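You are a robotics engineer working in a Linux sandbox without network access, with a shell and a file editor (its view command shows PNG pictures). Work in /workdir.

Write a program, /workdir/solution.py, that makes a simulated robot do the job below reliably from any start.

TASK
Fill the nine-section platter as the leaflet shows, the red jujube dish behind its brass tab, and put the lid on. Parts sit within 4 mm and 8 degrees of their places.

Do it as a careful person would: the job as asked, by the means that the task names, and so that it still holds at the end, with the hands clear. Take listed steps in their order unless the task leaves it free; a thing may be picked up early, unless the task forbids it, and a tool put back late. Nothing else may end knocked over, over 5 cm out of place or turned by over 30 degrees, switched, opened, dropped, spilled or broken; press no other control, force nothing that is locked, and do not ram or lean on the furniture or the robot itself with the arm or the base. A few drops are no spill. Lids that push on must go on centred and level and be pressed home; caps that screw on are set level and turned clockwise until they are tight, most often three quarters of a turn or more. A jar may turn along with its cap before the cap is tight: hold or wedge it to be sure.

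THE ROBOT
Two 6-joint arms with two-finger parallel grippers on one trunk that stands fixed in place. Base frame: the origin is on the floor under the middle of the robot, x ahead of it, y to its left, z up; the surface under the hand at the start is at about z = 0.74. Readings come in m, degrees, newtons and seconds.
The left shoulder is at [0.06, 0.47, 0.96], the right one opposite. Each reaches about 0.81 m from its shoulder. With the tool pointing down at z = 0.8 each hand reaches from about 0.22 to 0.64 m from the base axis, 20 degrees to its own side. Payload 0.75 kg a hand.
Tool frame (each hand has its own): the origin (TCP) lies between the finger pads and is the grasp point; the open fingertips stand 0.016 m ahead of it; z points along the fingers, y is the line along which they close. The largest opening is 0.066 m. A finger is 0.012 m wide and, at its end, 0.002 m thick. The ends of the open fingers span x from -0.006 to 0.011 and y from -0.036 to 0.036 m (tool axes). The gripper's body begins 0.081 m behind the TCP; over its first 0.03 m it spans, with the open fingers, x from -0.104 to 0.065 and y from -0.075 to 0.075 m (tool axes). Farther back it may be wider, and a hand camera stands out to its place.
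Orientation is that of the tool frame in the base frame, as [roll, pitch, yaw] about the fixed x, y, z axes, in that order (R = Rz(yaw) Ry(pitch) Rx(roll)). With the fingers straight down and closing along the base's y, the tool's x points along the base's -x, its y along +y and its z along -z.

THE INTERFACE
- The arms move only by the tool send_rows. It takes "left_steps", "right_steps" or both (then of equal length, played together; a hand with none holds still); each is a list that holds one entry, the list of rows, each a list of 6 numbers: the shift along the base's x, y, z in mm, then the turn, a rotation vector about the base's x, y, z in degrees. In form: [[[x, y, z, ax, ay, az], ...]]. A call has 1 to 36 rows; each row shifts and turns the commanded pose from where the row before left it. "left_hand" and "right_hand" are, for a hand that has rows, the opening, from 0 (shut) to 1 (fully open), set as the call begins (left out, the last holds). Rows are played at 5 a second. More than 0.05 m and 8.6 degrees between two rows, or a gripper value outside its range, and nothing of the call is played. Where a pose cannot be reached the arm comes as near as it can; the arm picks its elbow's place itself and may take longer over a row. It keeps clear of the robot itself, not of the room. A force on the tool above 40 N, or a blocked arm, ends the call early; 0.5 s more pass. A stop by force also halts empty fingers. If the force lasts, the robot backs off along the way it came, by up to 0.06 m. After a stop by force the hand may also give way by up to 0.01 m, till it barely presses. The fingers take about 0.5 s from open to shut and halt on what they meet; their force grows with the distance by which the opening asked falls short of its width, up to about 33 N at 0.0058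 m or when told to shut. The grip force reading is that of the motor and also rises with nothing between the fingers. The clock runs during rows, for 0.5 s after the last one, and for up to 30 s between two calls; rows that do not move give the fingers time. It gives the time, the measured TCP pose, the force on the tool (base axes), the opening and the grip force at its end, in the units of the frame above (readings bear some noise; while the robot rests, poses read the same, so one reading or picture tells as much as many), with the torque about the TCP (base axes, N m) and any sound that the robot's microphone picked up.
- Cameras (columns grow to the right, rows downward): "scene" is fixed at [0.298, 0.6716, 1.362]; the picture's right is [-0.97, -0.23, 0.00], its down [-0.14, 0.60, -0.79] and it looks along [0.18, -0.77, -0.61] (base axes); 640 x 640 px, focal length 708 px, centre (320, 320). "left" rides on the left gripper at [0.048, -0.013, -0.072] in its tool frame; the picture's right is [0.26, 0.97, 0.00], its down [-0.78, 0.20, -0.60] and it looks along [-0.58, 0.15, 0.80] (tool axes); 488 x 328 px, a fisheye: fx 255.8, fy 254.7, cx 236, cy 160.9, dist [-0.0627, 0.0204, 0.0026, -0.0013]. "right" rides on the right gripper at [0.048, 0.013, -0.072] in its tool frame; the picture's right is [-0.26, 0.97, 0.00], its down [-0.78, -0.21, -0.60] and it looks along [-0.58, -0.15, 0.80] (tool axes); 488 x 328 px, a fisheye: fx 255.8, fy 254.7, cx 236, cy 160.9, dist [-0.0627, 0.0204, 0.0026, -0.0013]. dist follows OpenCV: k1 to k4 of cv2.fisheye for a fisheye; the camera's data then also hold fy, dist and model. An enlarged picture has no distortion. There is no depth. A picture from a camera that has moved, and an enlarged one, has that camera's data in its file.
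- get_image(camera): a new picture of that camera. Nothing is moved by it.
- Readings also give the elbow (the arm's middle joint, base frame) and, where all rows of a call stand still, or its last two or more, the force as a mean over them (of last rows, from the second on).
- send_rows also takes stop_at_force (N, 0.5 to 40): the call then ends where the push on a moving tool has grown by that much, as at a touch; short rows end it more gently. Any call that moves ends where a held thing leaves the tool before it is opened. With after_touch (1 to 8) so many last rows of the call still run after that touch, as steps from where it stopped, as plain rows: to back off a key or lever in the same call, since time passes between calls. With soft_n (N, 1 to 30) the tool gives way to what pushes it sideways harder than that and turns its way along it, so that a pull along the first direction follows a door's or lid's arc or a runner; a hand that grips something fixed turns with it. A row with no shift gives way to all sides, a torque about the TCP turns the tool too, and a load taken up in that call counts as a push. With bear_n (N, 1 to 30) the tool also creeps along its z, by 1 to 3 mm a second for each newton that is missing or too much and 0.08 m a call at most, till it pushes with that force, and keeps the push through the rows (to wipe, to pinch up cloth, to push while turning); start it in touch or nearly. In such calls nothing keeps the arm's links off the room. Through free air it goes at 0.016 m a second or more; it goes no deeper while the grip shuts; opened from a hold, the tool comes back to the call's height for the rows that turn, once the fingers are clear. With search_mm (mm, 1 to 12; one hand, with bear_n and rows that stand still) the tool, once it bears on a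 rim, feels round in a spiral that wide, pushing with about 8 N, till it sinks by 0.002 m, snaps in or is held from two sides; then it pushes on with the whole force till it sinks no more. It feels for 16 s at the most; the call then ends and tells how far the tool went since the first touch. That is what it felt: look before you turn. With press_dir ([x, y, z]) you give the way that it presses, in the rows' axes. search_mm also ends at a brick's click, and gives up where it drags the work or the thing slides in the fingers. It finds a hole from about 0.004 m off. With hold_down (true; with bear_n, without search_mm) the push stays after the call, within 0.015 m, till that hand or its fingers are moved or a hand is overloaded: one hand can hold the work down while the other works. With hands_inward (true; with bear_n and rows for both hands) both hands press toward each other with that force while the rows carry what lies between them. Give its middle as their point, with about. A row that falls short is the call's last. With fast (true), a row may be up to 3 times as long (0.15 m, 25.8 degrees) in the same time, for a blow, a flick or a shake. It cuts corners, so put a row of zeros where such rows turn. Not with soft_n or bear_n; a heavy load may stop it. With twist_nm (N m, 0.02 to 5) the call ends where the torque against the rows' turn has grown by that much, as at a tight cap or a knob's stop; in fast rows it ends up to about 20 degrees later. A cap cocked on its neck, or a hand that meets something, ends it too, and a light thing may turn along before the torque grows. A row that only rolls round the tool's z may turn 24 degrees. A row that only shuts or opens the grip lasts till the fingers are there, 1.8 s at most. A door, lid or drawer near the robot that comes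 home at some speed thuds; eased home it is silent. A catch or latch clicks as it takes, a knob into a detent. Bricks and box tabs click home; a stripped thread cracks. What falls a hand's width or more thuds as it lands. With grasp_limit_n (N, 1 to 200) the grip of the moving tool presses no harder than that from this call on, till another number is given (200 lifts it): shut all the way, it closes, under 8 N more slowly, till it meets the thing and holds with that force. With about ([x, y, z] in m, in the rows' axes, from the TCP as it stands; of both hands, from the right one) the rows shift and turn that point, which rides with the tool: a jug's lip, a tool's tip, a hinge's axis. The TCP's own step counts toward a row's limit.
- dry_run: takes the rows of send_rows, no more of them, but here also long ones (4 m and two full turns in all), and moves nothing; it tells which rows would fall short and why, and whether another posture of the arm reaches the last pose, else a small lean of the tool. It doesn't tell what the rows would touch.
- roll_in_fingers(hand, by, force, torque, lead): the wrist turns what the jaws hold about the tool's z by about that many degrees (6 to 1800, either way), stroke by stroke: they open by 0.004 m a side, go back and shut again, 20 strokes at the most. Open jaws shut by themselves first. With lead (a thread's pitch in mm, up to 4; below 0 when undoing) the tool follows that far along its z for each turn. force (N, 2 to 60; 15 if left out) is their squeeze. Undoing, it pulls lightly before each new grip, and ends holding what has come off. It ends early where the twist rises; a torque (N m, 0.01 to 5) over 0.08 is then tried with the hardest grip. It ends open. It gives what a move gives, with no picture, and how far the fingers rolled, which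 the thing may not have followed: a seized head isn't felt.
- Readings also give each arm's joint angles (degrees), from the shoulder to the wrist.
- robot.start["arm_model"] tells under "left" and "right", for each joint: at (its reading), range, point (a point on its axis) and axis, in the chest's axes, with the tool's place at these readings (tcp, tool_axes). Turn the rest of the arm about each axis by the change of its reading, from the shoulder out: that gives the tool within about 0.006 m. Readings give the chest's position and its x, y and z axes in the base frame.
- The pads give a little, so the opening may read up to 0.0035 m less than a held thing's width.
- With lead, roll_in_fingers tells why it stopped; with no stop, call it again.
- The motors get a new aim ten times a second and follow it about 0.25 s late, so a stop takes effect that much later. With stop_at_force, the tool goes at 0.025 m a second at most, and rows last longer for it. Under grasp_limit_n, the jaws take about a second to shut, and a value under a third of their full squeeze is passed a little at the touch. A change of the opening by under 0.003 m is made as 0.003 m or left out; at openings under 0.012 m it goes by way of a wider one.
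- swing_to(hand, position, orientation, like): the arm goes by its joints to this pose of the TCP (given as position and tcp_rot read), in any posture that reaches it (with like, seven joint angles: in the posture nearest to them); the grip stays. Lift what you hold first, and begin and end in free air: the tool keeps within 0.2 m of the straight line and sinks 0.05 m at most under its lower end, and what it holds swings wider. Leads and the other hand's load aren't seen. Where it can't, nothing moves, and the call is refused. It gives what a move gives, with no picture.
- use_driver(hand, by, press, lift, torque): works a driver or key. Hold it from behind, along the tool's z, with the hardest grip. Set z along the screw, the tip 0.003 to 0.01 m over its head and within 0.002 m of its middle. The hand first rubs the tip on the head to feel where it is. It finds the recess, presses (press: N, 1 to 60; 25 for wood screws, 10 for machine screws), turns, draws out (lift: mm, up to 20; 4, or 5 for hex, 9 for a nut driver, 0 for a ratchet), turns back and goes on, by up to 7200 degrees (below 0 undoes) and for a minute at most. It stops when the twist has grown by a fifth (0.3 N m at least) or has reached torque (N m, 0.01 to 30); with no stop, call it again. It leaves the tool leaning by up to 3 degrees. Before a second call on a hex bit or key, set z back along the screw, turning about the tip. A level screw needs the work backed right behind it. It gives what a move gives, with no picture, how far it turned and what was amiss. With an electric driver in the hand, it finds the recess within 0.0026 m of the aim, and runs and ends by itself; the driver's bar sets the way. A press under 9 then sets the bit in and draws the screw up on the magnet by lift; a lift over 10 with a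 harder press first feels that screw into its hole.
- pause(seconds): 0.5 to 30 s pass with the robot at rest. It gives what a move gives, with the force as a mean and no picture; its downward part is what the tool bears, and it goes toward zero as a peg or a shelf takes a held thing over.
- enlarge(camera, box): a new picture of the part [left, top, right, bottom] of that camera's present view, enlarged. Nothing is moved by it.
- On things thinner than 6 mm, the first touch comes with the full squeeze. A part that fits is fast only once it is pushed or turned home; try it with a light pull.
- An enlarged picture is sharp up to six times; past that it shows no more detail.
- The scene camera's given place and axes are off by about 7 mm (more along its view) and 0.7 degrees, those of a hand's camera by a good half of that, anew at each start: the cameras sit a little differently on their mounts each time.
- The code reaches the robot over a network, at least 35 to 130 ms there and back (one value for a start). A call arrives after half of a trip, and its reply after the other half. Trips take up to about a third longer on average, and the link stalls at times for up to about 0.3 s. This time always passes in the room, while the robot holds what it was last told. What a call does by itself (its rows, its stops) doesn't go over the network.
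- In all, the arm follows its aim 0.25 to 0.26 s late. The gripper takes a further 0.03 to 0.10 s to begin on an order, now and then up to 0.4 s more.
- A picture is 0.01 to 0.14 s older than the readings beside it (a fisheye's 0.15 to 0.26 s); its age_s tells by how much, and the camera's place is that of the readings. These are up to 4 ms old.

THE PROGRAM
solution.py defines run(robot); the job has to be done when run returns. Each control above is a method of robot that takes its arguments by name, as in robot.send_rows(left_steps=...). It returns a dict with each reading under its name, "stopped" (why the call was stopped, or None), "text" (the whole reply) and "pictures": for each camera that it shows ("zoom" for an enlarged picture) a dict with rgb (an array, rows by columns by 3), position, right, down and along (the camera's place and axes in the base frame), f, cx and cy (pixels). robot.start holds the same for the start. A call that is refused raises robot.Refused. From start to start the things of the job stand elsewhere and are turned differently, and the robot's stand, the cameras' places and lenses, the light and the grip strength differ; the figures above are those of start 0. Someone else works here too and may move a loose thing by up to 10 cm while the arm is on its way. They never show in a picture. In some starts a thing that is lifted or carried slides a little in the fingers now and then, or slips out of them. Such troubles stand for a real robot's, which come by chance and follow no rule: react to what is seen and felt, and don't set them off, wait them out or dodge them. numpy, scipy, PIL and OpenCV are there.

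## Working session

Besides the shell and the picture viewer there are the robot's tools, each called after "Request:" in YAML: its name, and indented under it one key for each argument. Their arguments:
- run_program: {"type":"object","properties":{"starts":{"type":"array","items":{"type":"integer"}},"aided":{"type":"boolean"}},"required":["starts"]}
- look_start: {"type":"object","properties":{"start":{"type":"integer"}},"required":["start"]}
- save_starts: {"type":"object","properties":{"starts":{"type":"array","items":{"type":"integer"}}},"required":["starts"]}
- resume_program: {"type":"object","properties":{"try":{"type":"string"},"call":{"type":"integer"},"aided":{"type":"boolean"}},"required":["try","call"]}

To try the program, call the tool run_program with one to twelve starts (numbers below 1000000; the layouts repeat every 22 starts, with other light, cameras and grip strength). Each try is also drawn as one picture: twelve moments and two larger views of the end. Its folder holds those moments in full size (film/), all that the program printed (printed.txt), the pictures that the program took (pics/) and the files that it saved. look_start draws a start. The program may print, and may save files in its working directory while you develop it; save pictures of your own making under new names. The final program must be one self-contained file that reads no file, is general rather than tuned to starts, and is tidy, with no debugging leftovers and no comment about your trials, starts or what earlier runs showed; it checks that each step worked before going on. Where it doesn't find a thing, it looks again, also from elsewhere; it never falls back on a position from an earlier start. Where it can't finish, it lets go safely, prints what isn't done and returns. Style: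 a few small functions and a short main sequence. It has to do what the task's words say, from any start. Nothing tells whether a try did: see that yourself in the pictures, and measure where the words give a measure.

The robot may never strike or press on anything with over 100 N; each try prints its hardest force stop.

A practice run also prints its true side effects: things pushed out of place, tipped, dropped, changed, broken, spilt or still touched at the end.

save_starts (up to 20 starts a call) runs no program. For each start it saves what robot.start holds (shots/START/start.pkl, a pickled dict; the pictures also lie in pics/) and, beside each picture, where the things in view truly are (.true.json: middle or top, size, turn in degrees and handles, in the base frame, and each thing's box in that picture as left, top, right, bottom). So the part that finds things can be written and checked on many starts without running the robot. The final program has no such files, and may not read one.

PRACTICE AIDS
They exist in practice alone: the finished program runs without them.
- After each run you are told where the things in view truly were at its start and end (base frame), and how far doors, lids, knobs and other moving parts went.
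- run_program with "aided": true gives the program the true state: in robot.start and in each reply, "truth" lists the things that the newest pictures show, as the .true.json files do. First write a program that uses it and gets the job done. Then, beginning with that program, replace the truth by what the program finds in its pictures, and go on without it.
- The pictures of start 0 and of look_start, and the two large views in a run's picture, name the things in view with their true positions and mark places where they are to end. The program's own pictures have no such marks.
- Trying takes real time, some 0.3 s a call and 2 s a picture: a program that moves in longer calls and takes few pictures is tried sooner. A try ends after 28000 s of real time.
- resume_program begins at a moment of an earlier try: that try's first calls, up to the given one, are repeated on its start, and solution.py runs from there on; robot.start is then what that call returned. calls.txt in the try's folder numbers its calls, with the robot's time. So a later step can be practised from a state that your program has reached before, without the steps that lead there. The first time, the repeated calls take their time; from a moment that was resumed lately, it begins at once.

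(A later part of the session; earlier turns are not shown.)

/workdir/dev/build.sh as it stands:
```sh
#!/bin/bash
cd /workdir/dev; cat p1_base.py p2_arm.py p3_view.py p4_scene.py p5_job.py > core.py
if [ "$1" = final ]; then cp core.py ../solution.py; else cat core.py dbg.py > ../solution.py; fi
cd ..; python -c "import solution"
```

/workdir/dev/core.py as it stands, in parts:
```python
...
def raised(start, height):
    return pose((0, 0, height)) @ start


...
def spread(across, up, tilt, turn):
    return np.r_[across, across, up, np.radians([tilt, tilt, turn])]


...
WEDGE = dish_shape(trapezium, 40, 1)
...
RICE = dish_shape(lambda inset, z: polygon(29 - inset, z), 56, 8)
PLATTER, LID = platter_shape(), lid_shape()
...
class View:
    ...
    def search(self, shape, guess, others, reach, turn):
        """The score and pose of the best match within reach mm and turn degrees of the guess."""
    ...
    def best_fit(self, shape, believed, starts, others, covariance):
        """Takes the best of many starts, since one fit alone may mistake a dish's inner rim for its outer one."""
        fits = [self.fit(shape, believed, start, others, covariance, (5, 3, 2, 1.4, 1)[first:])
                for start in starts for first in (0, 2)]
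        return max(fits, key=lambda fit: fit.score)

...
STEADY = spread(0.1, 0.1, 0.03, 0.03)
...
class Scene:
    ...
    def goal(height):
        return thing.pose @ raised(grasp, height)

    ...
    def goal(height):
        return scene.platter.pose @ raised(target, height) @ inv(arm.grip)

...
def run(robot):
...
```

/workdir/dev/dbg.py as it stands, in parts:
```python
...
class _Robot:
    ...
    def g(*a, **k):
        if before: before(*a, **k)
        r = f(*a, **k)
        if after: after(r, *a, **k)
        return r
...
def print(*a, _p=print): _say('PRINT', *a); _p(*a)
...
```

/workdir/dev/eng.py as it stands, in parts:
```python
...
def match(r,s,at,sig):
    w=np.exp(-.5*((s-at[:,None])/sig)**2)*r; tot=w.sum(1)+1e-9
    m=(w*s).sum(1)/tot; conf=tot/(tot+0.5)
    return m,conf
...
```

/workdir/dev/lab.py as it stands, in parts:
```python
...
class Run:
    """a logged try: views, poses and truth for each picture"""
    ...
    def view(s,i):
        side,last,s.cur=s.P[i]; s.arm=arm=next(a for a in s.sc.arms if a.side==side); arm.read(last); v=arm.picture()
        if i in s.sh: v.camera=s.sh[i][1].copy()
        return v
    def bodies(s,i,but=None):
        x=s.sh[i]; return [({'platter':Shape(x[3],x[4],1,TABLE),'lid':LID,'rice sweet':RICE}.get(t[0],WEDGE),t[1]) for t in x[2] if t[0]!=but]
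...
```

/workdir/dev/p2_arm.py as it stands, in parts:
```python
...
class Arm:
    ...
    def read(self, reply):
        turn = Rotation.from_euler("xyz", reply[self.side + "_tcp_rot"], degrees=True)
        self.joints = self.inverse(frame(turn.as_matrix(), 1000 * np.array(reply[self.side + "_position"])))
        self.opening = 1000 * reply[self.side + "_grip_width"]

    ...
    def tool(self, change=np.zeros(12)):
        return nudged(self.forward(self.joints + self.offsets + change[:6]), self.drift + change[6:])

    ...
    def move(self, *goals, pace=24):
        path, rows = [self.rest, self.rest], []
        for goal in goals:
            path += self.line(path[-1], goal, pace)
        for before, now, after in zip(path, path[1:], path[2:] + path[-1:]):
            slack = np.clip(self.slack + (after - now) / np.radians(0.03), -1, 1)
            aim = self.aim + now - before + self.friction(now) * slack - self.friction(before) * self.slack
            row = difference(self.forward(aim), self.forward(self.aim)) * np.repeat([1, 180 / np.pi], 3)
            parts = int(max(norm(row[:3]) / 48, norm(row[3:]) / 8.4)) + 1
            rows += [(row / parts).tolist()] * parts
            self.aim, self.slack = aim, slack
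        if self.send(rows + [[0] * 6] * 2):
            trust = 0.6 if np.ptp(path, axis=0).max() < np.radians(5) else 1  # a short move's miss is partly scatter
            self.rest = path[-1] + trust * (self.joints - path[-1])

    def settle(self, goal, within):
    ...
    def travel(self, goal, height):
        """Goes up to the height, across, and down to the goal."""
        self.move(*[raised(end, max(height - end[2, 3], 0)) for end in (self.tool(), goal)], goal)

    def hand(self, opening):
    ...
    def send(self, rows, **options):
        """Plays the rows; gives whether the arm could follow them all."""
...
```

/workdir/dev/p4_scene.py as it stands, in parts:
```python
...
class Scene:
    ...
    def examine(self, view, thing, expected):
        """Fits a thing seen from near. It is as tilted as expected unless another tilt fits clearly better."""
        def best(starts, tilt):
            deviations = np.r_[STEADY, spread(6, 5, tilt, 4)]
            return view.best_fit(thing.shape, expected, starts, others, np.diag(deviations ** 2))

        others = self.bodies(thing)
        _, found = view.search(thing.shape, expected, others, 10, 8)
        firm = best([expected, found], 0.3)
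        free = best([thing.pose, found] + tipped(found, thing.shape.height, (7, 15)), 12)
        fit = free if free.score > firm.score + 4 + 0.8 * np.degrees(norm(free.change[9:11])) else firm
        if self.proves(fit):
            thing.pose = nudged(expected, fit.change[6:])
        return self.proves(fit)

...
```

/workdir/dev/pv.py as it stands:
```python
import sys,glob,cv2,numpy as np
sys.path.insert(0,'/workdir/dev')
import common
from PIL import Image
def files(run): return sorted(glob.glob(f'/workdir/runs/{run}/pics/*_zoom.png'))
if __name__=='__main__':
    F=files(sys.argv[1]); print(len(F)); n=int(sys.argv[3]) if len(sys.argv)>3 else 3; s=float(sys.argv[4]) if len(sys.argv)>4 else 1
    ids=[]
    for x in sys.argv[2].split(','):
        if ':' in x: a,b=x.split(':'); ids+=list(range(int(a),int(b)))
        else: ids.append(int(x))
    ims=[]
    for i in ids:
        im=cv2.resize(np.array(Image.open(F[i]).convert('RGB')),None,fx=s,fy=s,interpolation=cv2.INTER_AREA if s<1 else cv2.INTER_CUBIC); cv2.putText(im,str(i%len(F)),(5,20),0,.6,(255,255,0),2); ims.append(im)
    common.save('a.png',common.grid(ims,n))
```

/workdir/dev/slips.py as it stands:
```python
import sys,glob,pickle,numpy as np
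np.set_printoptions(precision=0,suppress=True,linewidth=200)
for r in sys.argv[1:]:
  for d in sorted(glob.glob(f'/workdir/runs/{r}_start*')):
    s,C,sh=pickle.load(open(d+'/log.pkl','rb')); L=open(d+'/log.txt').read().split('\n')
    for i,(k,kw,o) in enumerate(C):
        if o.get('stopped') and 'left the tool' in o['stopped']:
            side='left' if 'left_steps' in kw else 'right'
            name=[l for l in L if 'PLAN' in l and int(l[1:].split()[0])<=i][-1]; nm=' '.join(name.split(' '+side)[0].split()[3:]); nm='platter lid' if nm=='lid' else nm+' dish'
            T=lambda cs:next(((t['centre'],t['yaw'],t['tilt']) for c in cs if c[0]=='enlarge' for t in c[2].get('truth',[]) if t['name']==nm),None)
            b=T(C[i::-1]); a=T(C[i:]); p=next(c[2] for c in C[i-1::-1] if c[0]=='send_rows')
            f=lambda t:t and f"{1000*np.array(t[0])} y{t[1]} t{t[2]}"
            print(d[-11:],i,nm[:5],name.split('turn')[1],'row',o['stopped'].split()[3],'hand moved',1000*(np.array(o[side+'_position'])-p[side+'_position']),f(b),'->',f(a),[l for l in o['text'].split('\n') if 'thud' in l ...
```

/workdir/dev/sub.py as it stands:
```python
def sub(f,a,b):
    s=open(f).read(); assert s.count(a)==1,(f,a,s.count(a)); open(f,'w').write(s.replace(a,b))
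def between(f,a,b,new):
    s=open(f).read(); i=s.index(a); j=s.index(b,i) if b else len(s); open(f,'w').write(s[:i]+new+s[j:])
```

```bash
cd /workdir/dev; python summ.py 027 0; python slips.py 027; cat > ptrack.py <<'E'
import pickle,numpy as np,sys
s,C,sh=pickle.load(open(f'/workdir/runs/{sys.argv[1]}/log.pkl','rb')); last=None;p=-1
for i,(k,kw,o) in enumerate(C):
    if k=='enlarge':
        p+=1
        t=next((x for x in o.get('truth',[]) if sys.argv[2] in x['name']),None)
        if t:
            c=(round(t['centre'][0]*1000),round(t['centre'][1]*1000),round(t['centre'][2]*1000),t['yaw'],t['tilt'])
            if last is None or max(abs(np.subtract(c,last)))>1: print(i,p,c); last=c
E
python ptrack.py 027_start142 eight;  grep "PLAN\|PRINT\|SURVEY\|seated F" ../runs/027_start142/log.txt | cut -c1-130
```

```text
027_start142 calls 484 reseat 1 F23 truth 10 ok
027_start146 calls 334 reseat 0 F19 truth 10 ok
27_start142 100 pumpk  90 lean -24 seat tilt0 row 7 hand moved [ 11. -28.  70.] [282. 144. 783.] y-90.0 t0 -> [297. 129. 760.] y-70.0 t0 []
27_start142 246 sweet  -90 lean 17 seat tilt1 row 7 hand moved [ 2. -0. 25.] [ 606. -214.  767.] y-144.0 t1 -> [ 601. -214.  767.] y-149.0 t0 []
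27_start142 310 black  -90 lean -10 spot [315. 180.] tilt0 row 12 hand moved [-102.  -30.    0.] [621. 264. 794.] y-95.0 t1 -> [545. 246. 767.] y-141.0 t0 []
1 0 (510, -40, 757, -90.0, 0)
36 11 (346, -37, 757, -89.0, 0)
362 106 (347, -35, 757, -87.0, 0)
379 108 (349, -33, 757, -85.0, 0)
481 135 (517, -36, 757, -84.0, 0)
[25 p9] SURVEY plat[523.7 -33.  739.9] lid[ 512.4 -414.7  740.1] rice[621.7 163.3 746.7] pine[ 502.4 -215.7  747.1] juju[527.3 164
[37 p11] PLAN persimmon right at [ 408.  -214.8  747.1] turn 90 lean 0 seat tilt0
[65 p19] PLAN pumpkin seed left at [432.7 274.6 747.3] turn 90 lean 0 spot [285. 150.] tilt0
[86 p24] PLAN pumpkin seed right at [285.6 149.4 739.9] turn 90 lean -24 seat tilt0
[106 p27] PRINT Trying again: the right arm stopped: stopped in row 7 (right hand): the held thing left the tool; the commanded po
[115 p31] SURVEY pump[299.8 136.  734.6] [-1.3 -0.5 -0.   5.3 -1.9 -3.8] [ 0.8 -0.3  0.6 -0.2 -0.3  0.2]
[115 p31] PLAN pumpkin seed right at [299.8 136.  734.6] turn -90 lean 24 seat tilt8
[123 p33] PRINT Trying again: the pumpkin seed is not where it should be.
[126 p34] SURVEY pump[333.3 206.9 742.9] [-1.3 -0.5 -0.   5.3 -1.9 -3.8] [ 0.8 -0.3  0.6 -0.2 -0.3  0.2]
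[126 p34] PLAN pumpkin seed left at [333.3 206.9 742.9] turn 90 lean 0 spot [285. 150.] tilt0
[142 p38] PLAN pumpkin seed right at [284.9 150.2 739.5] turn 90 lean -24 seat tilt0
[168 p46] PLAN pine nut right at [ 502.5 -217.3  748. ] turn 90 lean 0 seat tilt0
[191 p54] PLAN jujube left at [526.5 161.8 746. ] turn 90 lean 0 seat tilt0
[219 p63] PLAN chestnut left at [526.7 271.9 745.6] turn 90 lean 0 seat tilt0
[239 p71] PLAN sweet potato right at [ 613.7 -208.8  747.7] turn -90 lean 17 seat tilt1
[252 p73] PRINT Trying again: the right arm stopped: stopped in row 7 (right hand): the held thing left the tool; the commanded po
[254 p74] SURVEY swee[ 607.5 -206.9  746.7] [-1.3 -0.5 -0.   5.2 -1.9 -3.8] [ 0.8 -0.2  0.5 -0.1 -0.3  0. ]
[254 p74] PLAN sweet potato right at [ 607.5 -206.9  746.7] turn -90 lean 17 seat tilt0
[278 p82] PLAN ginkgo left at [432.8 161.6 746. ] turn -90 lean 10 seat tilt0
[300 p90] PLAN black bean left at [621.8 271.3 745.4] turn -90 lean -10 spot [315. 180.] tilt0
[316 p93] PRINT Trying again: the left arm stopped: stopped in row 12 (left hand): the held thing left the tool; the commanded pos
[320 p95] SURVEY blac[547.9 254.  745.4] [-1.3 -0.4 -0.   5.2 -1.9 -3.8] [ 0.8 -0.2  0.6 -0.2 -0.3  0.1]
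[320 p95] PLAN black bean left at [547.9 254.  745.4] turn 90 lean -17 seat tilt0
[348 p103]   seated False [ 0.1  6.   9.3  0.2  0.3 -0.8]
[378 p107] PRINT Trying again: the left hand does not get there.
[378 p107] PLAN black bean left at [549.  251.2 757.5] turn -90 lean 17 seat tilt0
[404 p116] PLAN rice sweet left at [622.5 161.  746.9] turn -45 lean 24 seat tilt0
[426 p124] PLAN lid right at [ 517.6 -416.1  741. ] turn -0 lean 0 seat tilt0
[484 p135] PRINT calls 484 pics 136 cpu 243
```

```bash
cd /workdir/dev; awk '/^\[320 p95\] PLAN/{f=1} /^\[404 p116\] PLAN/{f=0} f' ../runs/027_start142/log.txt | cut -c1-150 | sed 's/  */ /g'; for s in 138 143; do grep -B14 "does not get" ../runs/026_start$s/log.txt | head -9| cut -c1-150| sed 's/  */ /g'; grep -B60 "does not get" ../runs/026_start$s/log.txt | grep PLAN | tail -1; done
```

```text
[320 p95] PLAN black bean left at [547.9 254. 745.4] turn 90 lean -17 seat tilt0
[321 p95] move left miss [-2.2 1.5 -2.3 1.4 2.8 0.3] F [ 0.6 -0.6 1.8] w65.9
[322 p96] look left plat:0.93/34 rice:1.00/14 blac:1.00/38 EX:1.00/38+0,t0 | plat err[ 6.6 3.8 -0.2]2 blac err[ 2.5 6.9 -2.1]0
[323 p96] move left miss [-2.1 -0.6 0.9 -0.2 0.5 0.2] F [ 1.1 -0.4 2. ] w65.9
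[324 p96] move left miss [-0. -0.5 0.1 -0.1 -0.1 -0.3] F [-0.8 1.4 0.3] w65.9
[325 p97] look left rice:1.00/14 blac:1.00/53 EX:1.00/53+0,t0 | blac err[ 2.4 6.5 -1.8]1
[326 p97] move left miss [ 0.3 0. 1.8 -0.2 -0.1 -0.4] F [ 0.8 -0.1 1.2] w65.9
[327 p97] hand 0 w58.3 32.9
[328 p97] move left miss [-0.4 -0.4 -1.7 0.1 0.1 0.3] F [ 0. 0.1 -3. ] w58.3
[329 p98] look left rice:1.00/17 EX:1.00/51+0,t0 | blac err[ 1.8 6.6 -1.4]0
[329 p98] PICKED black bean grip [ 0.7 0.1 1.4 -0.1 0.2 -0.5]
[330 p98] move left miss [ 1.6 4.2 -4.5 -0.6 -2.3 0.9] F [-2.6 2.8 -0.1] w58.3
[331 p98] move left miss [ 1.1 0.5 -0.2 2.6 -0.2 0.6] F [ 1.4 -0.9 0.2] w58.3
[332 p99] look left plat:0.97/155 EX:1.00/48+3,t2 | plat err[ 5.6 3.8 -0.2]1 blac err[ 5.2 5.2 -0.5]1
[333 p99] move left miss [-0.6 2.4 -4.2 0.3 -0.2 0.3] F [ 3.9 -5.8 -2.9] w58.3
[334 p99] move left miss [-0.9 2.3 -1.4 0.3 0.3 -0.1] F [-3.9 4.6 -1.2] w58.3
[335 p99] move left miss [ 1.5 -0.8 3.5 -0.3 -0.1 -0.2] F [-4.7 5.2 -0.9] w58.3
[336 p99] move left miss [ 0.3 -0.8 1.2 -0.3 -0.1 -0.2] F [ 0.8 -0.8 0.9] w58.3
[337 p100] look left plat:0.98/158 EX:1.00/50+2,t0 | plat err[ 5.3 4. -0.2]1 blac err[ 5. 5. -0.4]1 TILT3
[338 p100] move left miss [-1. -0.6 0.7 0.1 -0.1 0.2] F [-0.4 0.2 0.3] w58.3
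[339 p100] move left miss [-1.1 -0.3 -1.6 0.2 0. 0.3] F [-2.7 3.1 -0.6] w58.3
[340 p100] move left miss [ 1.1 -0.7 1.2 -0. -0.1 0.2] F [-1.5 1. -3. ] w58.3
[341 p100] move left miss [ 1.2 -0.8 2.1 -0.2 -0.1 0.2] F [ 1.2 -2.4 -2.3] w58.3
[342 p100] move left miss [ 0.8 -1.4 2.5 -0.3 -0.1 -0.3] F [ 4.3 -5.2 -2.6] w58.3
[343 p101] look left plat:0.99/163 EX:0.93/44+4,t0 | plat err[ 5.2 4.1 -0.2]1 blac err[3.8 6.4 6.7]0
[344 p101] move left miss [-1.7 1.2 -3.9 0.2 0.4 -0. ] F [-3.8 5.6 -0.1] w58.3
[345 p101] move left miss [-0.4 -0.1 0. 0.3 0. -0.1] F [-0.5 0.7 -3.4] w58.3
[346 p102] look left plat:0.99/162 EX:0.93/44+1,t0 | plat err[ 5.2 4.1 -0.2]1 blac err[3.9 7. 8.7]1
[347 p102] move left miss [-0.6 0.2 11.1 -0.3 -0.2 -0.1] F [-5.6 8.6 16.9] w58.3
[348 p103] look left plat:0.99/163 EX:0.94/46+3,t0 | plat err[ 5.2 4.1 -0.2]1 blac err[4.4 0.4 8.8]0
[348 p103] seated False [ 0.1 6. 9.3 0.2 0.3 -0.8]
[349 p103] move left miss [-0.6 -3.5 -4. -0.3 -0.3 -0.1] F [ 5.5 -8.5 -3.5] w58.3
[350 p103] move left miss [-0.7 -1.9 -2. -0.2 -0.1 -0.3] F [ 4.8 -7.7 -3.3] w58.3
[351 p103] move left miss [-0.4 -1. -0.4 -0.1 -0.1 -0.4] F [ 2.2 -7. -3.1] w58.3
[352 p103] move left miss [-0.4 -0.8 0. -0. -0.2 -0.3] F [ 2.9 -6.7 -3. ] w58.3
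[353 p104] look left plat:0.98/157 EX:0.90/44+1,t0 | plat err[ 5.1 4.1 -0.2]1 blac err[ 2.7 -0.8 11. ]-0 TILT4
[354 p104] move left miss [-1.3 -0.9 2.4 -0.4 -0.2 -0.6] F [ 3.7 -9.4 -2.5] w58.3
[355 p104] move left miss [-1. -0.9 2.3 -0.2 0.1 -0.4] F [-4.5 -0.2 2.7] w58.3
[356 p104] move left miss [-1.2 -1.1 1.6 -0.2 0. -0.4] F [-2.8 -3.8 4. ] w58.3
[357 p104] move left miss [-1.6 -1.3 0.7 -0. 0. -0.1] F [-5.6 0.2 3.4] w58.3
[358 p104] move left miss [-1.2 -1.4 -0.1 -0. -0.1 -0.1] F [-3.2 -2.5 6.8] w58.3
[359 p105] look left plat:0.98/151 EX:0.90/43+0,t0 | plat err[ 4.2 3.3 -0.2]1 blac err[ 2.8 -1. 11.3]-0 TILT5
[360 p105] move left miss [-1.5 -1.6 0.9 -0.2 -0.2 -0. ] F [ 2.5 -9.4 -1.4] w58.3
[361 p105] move left miss [-0.9 -0.7 0.7 0.1 -0. 0.1] F [-3.5 -2.9 2.2] w58.3
[362 p105] move left miss [-0.8 -0.7 0.6 0.1 -0. 0.1] F [-0.9 -5.6 7.7] w58.3
[363 p106] look left plat:0.99/159 EX:0.88/43+2,t0 | plat err[ 4.6 2.9 -0.2]1 blac err[ 2.3 -2.1 11.4]-0 TILT5
[364 p106] move left miss [-0.6 -1.1 1.4 -0.1 0.2 -0.2] F [ 1.4 -9.6 -0.6] w58.3
[365 p106] move left miss [-0.6 -0.9 1.4 -0.1 0.2 -0.1] F [ 0.9 -10.1 -1.2] w58.3
[366 p106] move left miss [-0.6 -0.4 1.6 -0.2 0.1 0. ] F [ 0.8 -10.7 -0.5] w58.3
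[367 p107] look left plat:0.99/162 EX:0.87/44+1,t0 | plat err[ 4.1 2.7 -0.2]1 blac err[ 1.8 -2.8 12.2]-0 TILT6
[368 p107] hand 1 w65.9 0.0
[369 p107] move right miss [-0.1 0. -0.1 -0. 0. -0. ] F [ 2.1 0.6 -0.3] w65.9
[370 p107] hand 0 w58.3 33.0
[372 p107] move left miss [ 0.4 10.5 -0.8 -0.8 2.7 0.5] F [-1.5 0.7 8.3] w58.3
[373 p107] move left miss [-0.1 -0.6 0.9 -0.7 0.2 -0.1] F [ 3.4 -1.7 -0.3] w58.3
[374 p107] move left miss [ 1.5 -1.3 14.1 -0.2 -0.8 -0.4] F [-7.7 3.2 21.4] w58.3
[375 p107] hand 1 w65.9 0.1
[376 p107] move left miss [ -2.6 -0.8 -12.6 0.5 1.2 0.1] F [-0.6 0.4 -1.7] w65.9
[377 p107] hand 1 w65.9 0.0
[378 p107] move left miss [ 2.7 -1.3 -8. 0. -0. 0.6] F [ 0.1 1. -2.1] w65.9
[378 p107] PRINT Trying again: the left hand does not get there.
[378 p107] PLAN black bean left at [549. 251.2 757.5] turn -90 lean 17 seat tilt0
[379 p107] move left miss [-2.7 3.2 -0. 0.1 -2.8 -0.6] F [ 1.2 -0.5 0.8] w65.9
[380 p108] look left rice:1.00/23 blac:1.00/43 EX:0.99/52+0,t0 | blac err[ 3.2 7.5 -0.1]1
[381 p108] move left miss [-0.9 -1.5 0.6 0.1 -0.1 0. ] F [-1.9 0.8 0.5] w65.9
[382 p108] move left miss [ 0.4 0.7 -0.4 -0.3 -0. 0. ] F [-1.8 0.8 0.6] w65.9
[383 p109] look left blac:0.99/59 EX:1.00/59+0,t0 | blac err[ 2.6 7.5 -0.4]1
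[384 p109] move left miss [ 0.2 0.4 -0.9 0.2 0.3 -0.2] F [ 1.5 -0.7 1. ] w65.9
[385 p109] hand 0 w58.3 33.3
[386 p109] move left miss [-1.2 -0.7 -1.4 -0.2 0.4 0.2] F [-0.1 1.7 -2.9] w58.3
[387 p110] look left EX:0.99/57+0,t0 | blac err[ 1.8 7.4 -0.8]1
[387 p110] PICKED black bean grip [-0.8 -0.5 -1.3 -0.1 -0.3 -0.2]
[388 p110] move left miss [ 0.2 3.9 -5.1 -0.6 1. 0.4] F [-2.8 3.5 -1.1] w58.3
[389 p110] move left miss [-0. 0. -0.8 0.7 1.4 -0.3] F [ 1.2 -1.1 -0.6] w58.3
[390 p111] look left plat:0.95/103 lid:0.99/31 EX:1.00/54+1,t2 | plat err[ 5.3 2.8 -0. ]1 blac err[ 5.1 3.6 -0.2]1 TILT2
[391 p111] move left miss [ 0.6 -1.1 2.8 -0.3 -0.2 -0.2] F [ 4.6 -5.5 -1.3] w58.3
[392 p112] look left plat:0.97/106 EX:0.99/53+0,t0 | plat err[ 5.8 3.3 -0.1]1 blac err[5.9 4.5 0.1]1 TILT1
[393 p112] move left miss [-2.1 1.8 -1.9 0.1 0.3 -0.2] F [ 0.8 -1.4 -0.5] w58.3
[394 p112] move left miss [-0.9 2.8 -2.8 0.6 0.1 0.1] F [-2.9 4.7 -0.5] w58.3
[395 p112] move left miss [ 0.6 -0.6 0.5 -0.1 -0. 0.3] F [-3.1 5.7 -0.5] w58.3
[396 p113] look left plat:0.98/96 lid:0.97/30 EX:0.99/52+0,t0 | plat err[ 6.1 3.5 -0.1]1 blac err[ 5.5 4.7 -0.3]0 TILT1
[397 p113] move left miss [-1.2 0.9 -1.6 -0.1 -0.1 -0.3] F [-3.3 3.1 0.1] w58.3
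[398 p113] move left miss [-0.4 0.8 -0.7 0.3 0.2 -0.1] F [-3. 4.7 -1. ] w58.3
[399 p114] look left plat:0.98/96 lid:0.97/31 EX:1.00/45+0,t0 | plat err[ 6.3 3.7 -0.1]1 blac err[ 5.9 4.2 -0.3]1
[400 p114] move left miss [-0. -1.4 2.3 -0.5 0. 0.1] F [ 1.6 -1.3 0.1] w58.3
[401 p115] look left plat:0.96/91 lid:0.99/32 EX:0.99/42+0,t1 | plat err[ 6.4 3.7 -0.1]1 blac err[ 6.3 4.5 -0.8]0 TILT1
[401 p115] seated True [ 0.1 1.2 0.6 0.4 -0. 0.1]
[402 p115] hand 1 w65.9 0.1
[403 p115] move left miss [ 2.2 -0.8 1.6 0.1 -0.4 -0.3] F [-1. 0.1 -1.7] w65.9
[404 p116] look left plat:0.95/115 lid:1.00/28 blac:1.00/47 EX:1.00/47+0,t0 | plat err[ 6.5 3.4 -0.1]1 blac err[6.1 5.2 0.2]1
[404 p116] PLACED black bean [ 0.3 -0.2 0.6 -0.3 -0. -0.3]
[404 p116] seated True [ 0.3 -0.2 0.6 -0.3 -0. -0.3]
[136 p42] move left miss [ 2.1 0.2 4.7 0. -0.4 -0.2] F [-1.2 1. -0.8] w66.1
[137 p43] look left rice:0.94/17 gink:1.00/30 juju:1.00/39 blac:1.00/18 ches:1.00/33 EX:1.00/39+0,t0 | juju err[ 2.1 1.2 -0.5]-0
[138 p43] move left miss [-1.3 1.9 -0.1 -0.1 0. -0. ] F [ 0.6 -0.5 0.7] w66.1
[139 p43] move left miss [-1.7 1.8 -2.5 -0. 0.3 -0.1] F [-6.2 4.1 0.9] w66.1
[140 p43] move left miss [-0.9 1. -1.9 0.3 0.2 -0.1] F [-4.1 1.5 1. ] w66.1
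[141 p43] move left miss [ 3.3 -3.5 6.7 -0.5 -0.5 0.4] F [ 2. -0.9 -1.1] w66.1
[142 p43] move left miss [-1.3 -0.1 -0.3 0.1 -0. 0.3] F [ 5.7 -2.9 -1.4] w66.1
[143 p44] look left gink:1.00/37 juju:1.00/56 ches:1.00/38 EX:1.00/56+0,t0 | juju err[ 1.8 1.3 -0.4]-0
[144 p44] move left miss [-1.9 1.9 -3.8 0.4 0.5 -0.1] F [-1.1 0.6 0.6] w66.1
[133 p42] PLAN jujube left at [568.1 108.7 745.8] turn -90 lean -24 seat tilt0
[209 p67] REACH row 1 (row 1: the arm would meet the other arm; short by 0.014 m and 1.0 degrees)
right joints allow a turn ab
[209 p67] move right miss [ 0. -0.3 -4.4 -0.4 0.1 -0. ] F [0.4 2.4 0.6] w65.9
[210 p67] hand 0 w58.2 32.8
[211 p67] REACH row 1 (row 1: the arm would meet the other arm; short by 0.014 m and 1.0 degrees)
right_position: [0.3633, 0.0
[211 p67] move left miss [ -56.2 -139.6 61. 0.7 -1.6 -110.3] F [-1.3 1.1 -0.7] w58.2
[213 p67] move left miss [-4.3 -3.2 -8.8 1.9 1.2 -0.2] F [-0.8 1.2 -0.2] w58.2
[214 p67] move left miss [ 1.1 -0.3 1.2 0.2 -0.1 0.1] F [ 4. -2.3 -2. ] w58.2
[196 p64] PLAN ginkgo left at [477.6 209.5 747.4] turn -90 lean 0 seat tilt0
```

```bash
cd /workdir/dev; awk '/^\[196 p64\] PLAN/{f=1} /^\[22[0-9] /{f=0} f' ../runs/026_start143/log.txt | cut -c1-150 | sed 's/  */ /g'; grep "^\[1[789][0-9] " ../runs/026_start143/log.txt | cut -c1-130 | sed 's/  */ /g' | head -30;  grep "^\[14[4-9] " ../runs/026_start138/log.txt | cut -c1-130 | sed 's/  */ /g'; python show.py 027_start142 100,101,103 3 1.0
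```

```text
[196 p64] PLAN ginkgo left at [477.6 209.5 747.4] turn -90 lean 0 seat tilt0
[197 p64] REACH row 5 (row 5: the arm is stretched; short by 0.006 m and 0.0 degrees)
right joints allow a turn about the tool
[197 p64] move right miss [ 59.9 471.6 -39.6 -24.5 -8.2 155.9] F [-0.4 -1. -0.1] w65.9
[198 p64] move left miss [ -5. 4.4 -13.9 1.7 2.4 0.1] F [ 0.4 -0.3 1.9] w65.9
[199 p65] look left gink:1.00/51 EX:1.00/52+0,t0 | gink err[-7.3 1.9 0.4]0
[200 p65] move left miss [ 0.5 0.4 1.5 -0. -0.4 0.2] F [ 0.5 -0.7 1.5] w65.9
[201 p66] look left gink:1.00/55 EX:1.00/55+0,t0 | gink err[-7.6 1.8 0.3]0
[202 p66] move left miss [-0.6 1. 0. 0.1 0.1 0.2] F [0.9 0.3 1.2] w65.9
[203 p66] hand 0 w58.2 32.3
[204 p66] move left miss [-0.2 -1.1 -0.6 -0.3 0.3 -0. ] F [-0.5 -0.6 -3.2] w58.2
[205 p67] look left EX:1.00/54-0,t1 | gink err[-7.7 1.3 0.3]0 TILT1
[205 p67] PICKED ginkgo grip [-0.9 -1. -0. -0.1 -0.2 0.2]
[206 p67] REACH row 21 (row 21: the arm would meet the other arm; short by 0.008 m and 6.0 degrees)
right_position: [0.3636, 0
[206 p67] move left miss [13.2 34. 25.8 -1. -0.9 25.6] F [-3.6 3.9 -2.3] w58.2
[207 p67] REACH row 1 (row 1: the arm would meet the other arm; short by 0.009 m and 1.0 degrees)
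right_position: [0.3636, 0.0
[207 p67] move left miss [12.9 33.2 25.4 -1. -0.9 25.5] F [-0.5 1.6 -0.3] w58.2
[208 p67] hand 1 w65.9 0.2
[209 p67] REACH row 1 (row 1: the arm would meet the other arm; short by 0.014 m and 1.0 degrees)
right joints allow a turn ab
[209 p67] move right miss [ 0. -0.3 -4.4 -0.4 0.1 -0. ] F [0.4 2.4 0.6] w65.9
[210 p67] hand 0 w58.2 32.8
[211 p67] REACH row 1 (row 1: the arm would meet the other arm; short by 0.014 m and 1.0 degrees)
right_position: [0.3633, 0.0
[211 p67] move left miss [ -56.2 -139.6 61. 0.7 -1.6 -110.3] F [-1.3 1.1 -0.7] w58.2
[213 p67] move left miss [-4.3 -3.2 -8.8 1.9 1.2 -0.2] F [-0.8 1.2 -0.2] w58.2
[214 p67] move left miss [ 1.1 -0.3 1.2 0.2 -0.1 0.1] F [ 4. -2.3 -2. ] w58.2
[215 p67] move left miss [-0.1 0. 1.9 -0.2 0.1 -0.1] F [-1.1 0.3 5.2] w58.2
[216 p67] hand 1 w65.9 0.1
[217 p67] move left miss [ 1.4 -0.9 0. -0.1 -0.2 -0. ] F [-0.4 0.5 -2.1] w65.9
[218 p67] hand 1 w65.9 0.1
[219 p67] move left miss [ 1.6 -0.4 0.6 -0.2 -0.5 0.1] F [ 0. -0.4 -2.3] w65.9
[219 p67] PRINT Trying again: the left hand does not get there.
[219 p67] PLAN ginkgo left at [476.3 208.8 747.3] turn -90 lean 10 seat tilt0
[170 p55] move right miss [ 6.3 5.2 11.3 0.2 -2.5 0.5] F [ 0.4 0.3 -0.3] w52.1
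[171 p55] move right miss [-1.3 0.4 -0.1 0.2 -0.1 -0.3] F [0.7 1. 0.7] w52.1
[172 p55] move right miss [ 0.9 0.7 2.8 0.2 -0.1 0.5] F [-3.2 -1.1 8.6] w52.1
[173 p55] hand 1 w65.9 0.1
[174 p55] move right miss [ 0.2 0.5 -1. 0.1 0. -0.6] F [-0.3 0.1 -3.1] w65.9
[175 p56] look right lid:0.98/37 swee:0.98/46 EX:0.98/48+0,t0 | swee err[-7.5 2.3 -0.3]-0
[175 p56] PLAN sweet potato right at [ 319.5 -211.7 739.7] turn 90 lean -17 seat tilt0
[176 p56] move right miss [ 1.7 2.3 -0.9 1.7 1.4 -0. ] F [-0.1 0. 1. ] w65.9
[177 p57] look right plat:0.98/123 swee:1.00/36 EX:1.00/37+2,t0 | plat err[-5.8 2.4 -0.2]-0 swee err[-6.7 1.3 -0. ]-0
[178 p57] move right miss [-0.7 -1. -1.4 -0. 0.1 -0. ] F [-1.1 0.1 1. ] w65.9
[179 p58] look right plat:0.97/82 swee:1.00/51 EX:1.00/52-0,t0 | plat err[-5.7 2.4 -0.2]-0 swee err[-6.6 1.3 -0.1]-0
[180 p58] move right miss [-1.2 -0.6 0.4 -0.2 0.3 0.2] F [ 0.3 -0.3 0.9] w65.9
[181 p58] hand 0 w58.2 33.0
[182 p58] move right miss [ 0.3 0.8 -1.7 0.2 -0.1 -0.1] F [ 0.3 -0.3 -3.5] w58.2
[183 p59] look right plat:0.98/92 EX:1.00/49+0,t0 | plat err[-5.6 2.3 -0.2]-0 swee err[-7.2 1.2 0.2]-0
[183 p59] PICKED sweet potato grip [-0.4 -1.1 0.1 -0.3 -0. 0.1]
[184 p59] move right miss [ -3.4 0.2 -12.6 -2.5 0.9 -0.5] F [ 1.1 3. -0.8] w58.2
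[185 p59] move right miss [ 0.1 -1.3 2.6 0.3 -0. 0.1] F [ 3.7 8.4 -1.6] w58.2
[186 p60] look right plat:0.98/145 gink:1.00/17 EX:1.00/49-0,t1 | plat err[-6.5 1.7 -0.2]-0 swee err[-6.2 1.5 0.7]-0 TILT1
[187 p60] move right miss [0.3 1. 0.5 0.2 0. 0.1] F [-1.6 -5.6 -0.7] w58.2
[188 p61] look right plat:0.99/147 EX:1.00/48+1,t0 | plat err[-7. 1.6 -0.1]-0 swee err[-6.9 1.5 0.5]-0
[189 p61] move right miss [-1.5 -2.6 -2.5 -0.4 0.1 -0. ] F [-0.4 -3. 0.5] w58.2
[190 p61] move right miss [-0. 0.5 1. -0.3 -0. -0.1] F [-2.9 -6.9 -1.1] w58.2
[191 p62] look right plat:0.99/153 EX:0.97/43+1,t0 | plat err[-7.3 1.6 -0.1]-0 swee err[-6.9 2.2 0.3]-1
[192 p62] move right miss [-0.2 0.6 3.4 0.3 -0. -0.3] F [0. 0.6 0.6] w58.2
[193 p63] look right plat:1.00/161 EX:1.00/47-0,t0 | plat err[-7.5 1.7 -0.1]-0 swee err[-7.2 2.3 0.2]-1
[193 p63] seated True [ 0.3 -0.6 1.4 -0.4 0.1 -0.3]
[194 p63] hand 1 w65.9 0.1
[195 p63] move right miss [ 1.7 1. 2.4 0.5 0. -0.1] F [ 0.7 2.9 -1.2] w65.9
[196 p64] look right plat:0.99/177 swee:1.00/41 EX:1.00/41+1,t0 | plat err[-7.5 1.7 0. ]-0 swee err[-7.4 2.1 0.2]-1
[144 p44] move left miss [-1.9 1.9 -3.8 0.4 0.5 -0.1] F [-1.1 0.6 0.6] w66.1
[145 p44] move left miss [ 6.2 -3.8 11.5 -0.7 -1.1 -0.4] F [-3.1 1. -0.3] w66.1
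[146 p44] hand 1 w66.1 0.1
[147 p44] move right miss [-1. 0.3 1.2 0.5 0.1 0. ] F [1.1 1.5 0.3] w66.1
[148 p44] hand 1 w66.1 0.1
[149 p44] move left miss [-3. 1.5 -7.4 0.2 0.8 -0.5] F [-0.3 0.3 -0.9] w66.1
[149 p44] PRINT Trying again: the left hand does not get there.
[149 p44] PLAN jujube left at [566.8 108.3 746.6] turn 90 lean 24 seat tilt0
```

View /workdir/dev/a.png

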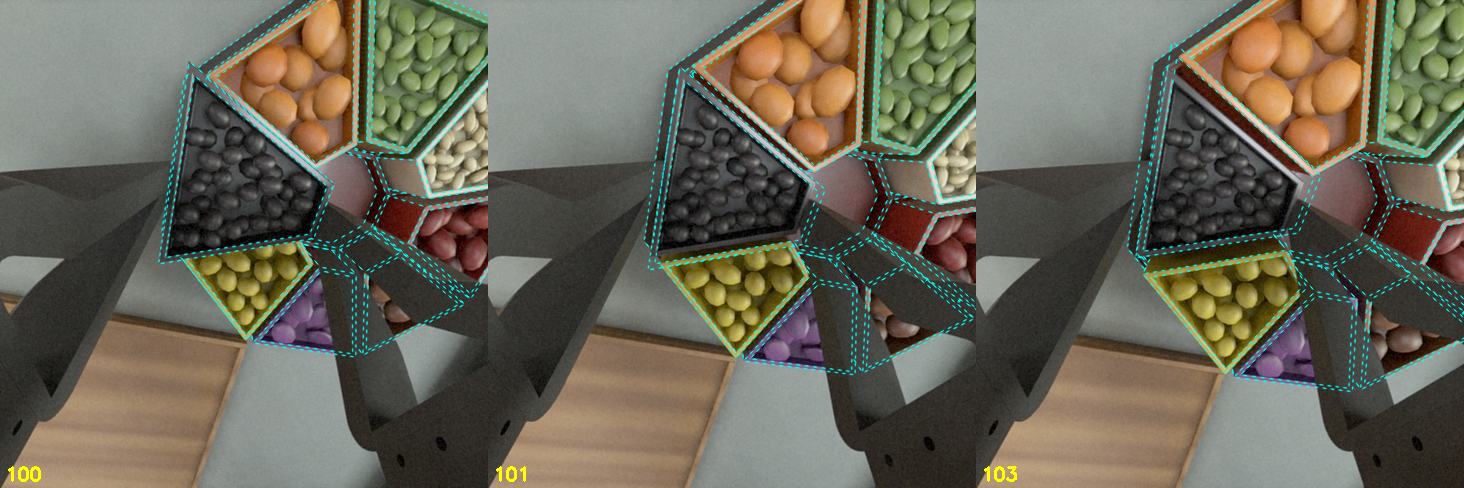

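```bash
cd /workdir/dev; cat > t52.py <<'E'
from lab import *
R=Run('027_start142')
for i in (99,100,101,102,103,104,107):
    v=R.view(i); name='black bean'; B=R.bodies(i,name); T=next(t[1] for t in R.sh[i][2] if t[0]==name)
    E=T
    out=[]
    for dz in (0,-4,-8,-12,6):
        _,found=v.search(WEDGE,raised(E,dz),B,10,8)
        f=v.best_fit(WEDGE,E,[found],B,np.diag(np.r_[STEADY,spread(6,5,.3,4)]**2)); g=v.best_fit(WEDGE,E,[found],B,np.diag(np.r_[STEADY,spread(6,5,12,4)]**2))
        out.append(f"{dz}: s{_:.2f} {f.score:.0f}/{f.share:.2f} z{f.change[8]:.0f} ({g.score:.0f} z{g.change[8]:.0f})")
    print(i,' | '.join(out))
E
python t52.py
```

```text
99 0: s0.36 49/1.00 z-0 (51 z0) | -4: s0.34 47/0.98 z-2 (49 z-1) | -8: s0.32 47/0.98 z-2 (49 z-1) | -12: s0.30 35/0.91 z-8 (37 z-10) | 6: s0.25 43/1.00 z-1 (49 z-1)
100 0: s0.34 50/1.00 z-0 (51 z0) | -4: s0.34 49/0.96 z-2 (50 z-1) | -8: s0.32 49/0.98 z-2 (50 z-1) | -12: s0.30 49/0.97 z-2 (44 z-2) | 6: s0.24 49/0.96 z-2 (49 z-2)
101 0: s0.31 43/0.93 z-1 (44 z-1) | -4: s0.31 40/0.97 z-4 (41 z-4) | -8: s0.33 48/1.00 z-8 (47 z-7) | -12: s0.33 48/1.00 z-8 (47 z-8) | 6: s0.27 47/0.91 z3 (47 z3)
102 0: s0.31 44/0.94 z0 (44 z-0) | -4: s0.31 43/0.92 z-0 (44 z0) | -8: s0.32 47/0.99 z-10 (47 z-10) | -12: s0.35 48/0.99 z-10 (47 z-10) | 6: s0.28 39/0.86 z6 (41 z6)
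103 0: s0.32 46/0.92 z-0 (47 z-0) | -4: s0.31 41/0.92 z-4 (42 z-4) | -8: s0.32 46/1.00 z-9 (46 z-9) | -12: s0.35 46/1.00 z-9 (46 z-9) | 6: s0.26 41/0.91 z4 (42 z4)
104 0: s0.30 44/0.90 z-0 (45 z-0) | -4: s0.30 44/0.97 z-8 (38 z-1) | -8: s0.34 44/0.94 z-5 (44 z-5) | -12: s0.34 44/0.97 z-8 (45 z-8) | 6: s0.30 42/0.87 z3 (43 z3)
107 0: s0.30 44/0.88 z0 (45 z0) | -4: s0.29 43/0.87 z0 (44 z0) | -8: s0.33 45/0.97 z-7 (45 z-7) | -12: s0.36 43/0.98 z-12 (45 z-5) | 6: s0.29 41/0.85 z4 (41 z2)
```

```bash
cd /workdir/dev; cat > t53.py <<'E'
import sys,re
from lab import *
from multiprocessing import Pool
def work(run):
    R=Run(run); L=open(f'/workdir/runs/{run}/log.txt').read().split('\n'); out=[]; n=0; held=False
    for l in L:
        m=re.match(r'\[\d+ p(\d+)\] (PLAN|look|  hand) ?(.*)',l)
        if not m: continue
        if m[2]=='PLAN': name=re.split(' left| right',m[3])[0]
        elif m[2]=='  hand': held=m[3][0]=='0'
        elif 'EX:' in l and held:
            i=int(m[1]); v=R.view(i); B=R.bodies(i,name); T=next(t[1] for t in R.sh[i][2] if t[0]==name); S={'lid':LID,'rice sweet':RICE}.get(name,WEDGE); n+=1
            cov=np.diag(np.r_[STEADY,spread(6,5,.3,4)]**2)
            a=v.best_fit(S,T,[T],B,cov); b=v.best_fit(S,T,[v.search(S,raised(T,-8),B,10,8)[1]],B,cov)
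            if b.score>a.score-1 and abs(b.change[8]-a.change[8])>2.5:
                e=re.search(name[:4]+r' err\[(.*?)\]',l); out.append(f"{name[:4]} p{i} {b.score-a.score:+.1f} dz{b.change[8]:.0f} was{e and e[1].split()[2]}")
    return f"{run[2:]}:{n} "+'; '.join(out)
if __name__=='__main__':
    runs=[d.split('/')[3] for d in sorted(glob.glob('/workdir/runs/0*/log.pkl')) if d.split('/')[3][:3] in sys.argv[1].split(',')]
    with Pool(2) as p: print('\n'.join(p.map(work,runs,1)))
E
python t53.py 022,024,026,027 2>&1 | tail -45
```

```text
2_start113:58 
2_start114:53 
2_start115:57 
2_start116:55 
2_start117:57 
2_start118:54 
2_start119:55 
2_start120:55 
2_start121:54 
2_start122:61 
2_start123:58 
2_start124:56 
4_start126:58 
4_start127:53 
4_start128:6 
4_start129:142 ches p68 -0.7 dz-3 was-4.8
4_start130:54 
4_start131:65 
4_start132:54 
4_start133:53 
4_start134:52 
4_start135:59 
4_start136:54 
4_start137:53 
6_start138:54 
6_start139:56 
6_start140:55 
6_start141:54 
6_start142:47 
6_start143:59 
6_start144:63 
6_start145:54 
6_start146:55 
6_start147:58 
6_start148:62 
6_start149:53 
7_start142:67 blac p101 +4.0 dz-8 was6.7; blac p102 +3.3 dz-10 was8.7; blac p103 -0.3 dz-9 was8.8; blac p104 +0.1 dz-5 was11.; blac p105 +1.1 dz-5 was11.3; blac p106 +1.1 dz-6 was11.4; blac p107 +1.7 dz-7 was12.2
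7_start146:52 
```

```bash
cd /workdir/dev; python - <<'E'
from sub import *
sub('p4_scene.py','''        _, found = view.search(thing.shape, expected, others, 10, 8)
        firm = best([expected, found], 0.3)
''','''        found, slid = (view.search(thing.shape, raised(expected, height), others, 10, 8)[1] for height in (0, -8))
        firm = best([expected, found, slid], 0.3)
''')
sub('p2_arm.py','''        if self.send(rows + [[0] * 6] * 2):
            trust = 0.6 if np.ptp(path, axis=0).max() < np.radians(5) else 1  # a short move's miss is partly scatter
            self.rest = path[-1] + trust * (self.joints - path[-1])
''','''        followed = self.send(rows + [[0] * 6] * 2)
        if followed:
            trust = 0.6 if np.ptp(path, axis=0).max() < np.radians(5) else 1  # a short move's miss is partly scatter
            self.rest = path[-1] + trust * (self.joints - path[-1])
        return followed
''')
sub('p2_arm.py','''        """Goes up to the height, across, and down to the goal."""
        self.move(*[raised(end, max(height - end[2, 3], 0)) for end in (self.tool(), goal)], goal)
''','''        """Goes up to the height, or as far as the arm reaches, then across and down to the goal."""
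        up, over = (raised(end, max(height - end[2, 3], 0)) for end in (self.tool(), goal))
        if not self.move(up, over, goal):
            self.move(over, goal)
''')
E
./build.sh; grep -h REACH ../runs/02*/log.txt | cut -c1-110 | head -20
```

```text
[633 p173] REACH row 6 (row 6: the arm would meet the robot's body; short by 0.003 m and 0.0 degrees)
[197 p64] REACH row 5 (row 5: the arm is stretched; short by 0.006 m and 0.0 degrees)
[206 p67] REACH row 21 (row 21: the arm would meet the other arm; short by 0.008 m and 6.0 degrees)
[207 p67] REACH row 1 (row 1: the arm would meet the other arm; short by 0.009 m and 1.0 degrees)
[209 p67] REACH row 1 (row 1: the arm would meet the other arm; short by 0.014 m and 1.0 degrees)
[211 p67] REACH row 1 (row 1: the arm would meet the other arm; short by 0.014 m and 1.0 degrees)
```

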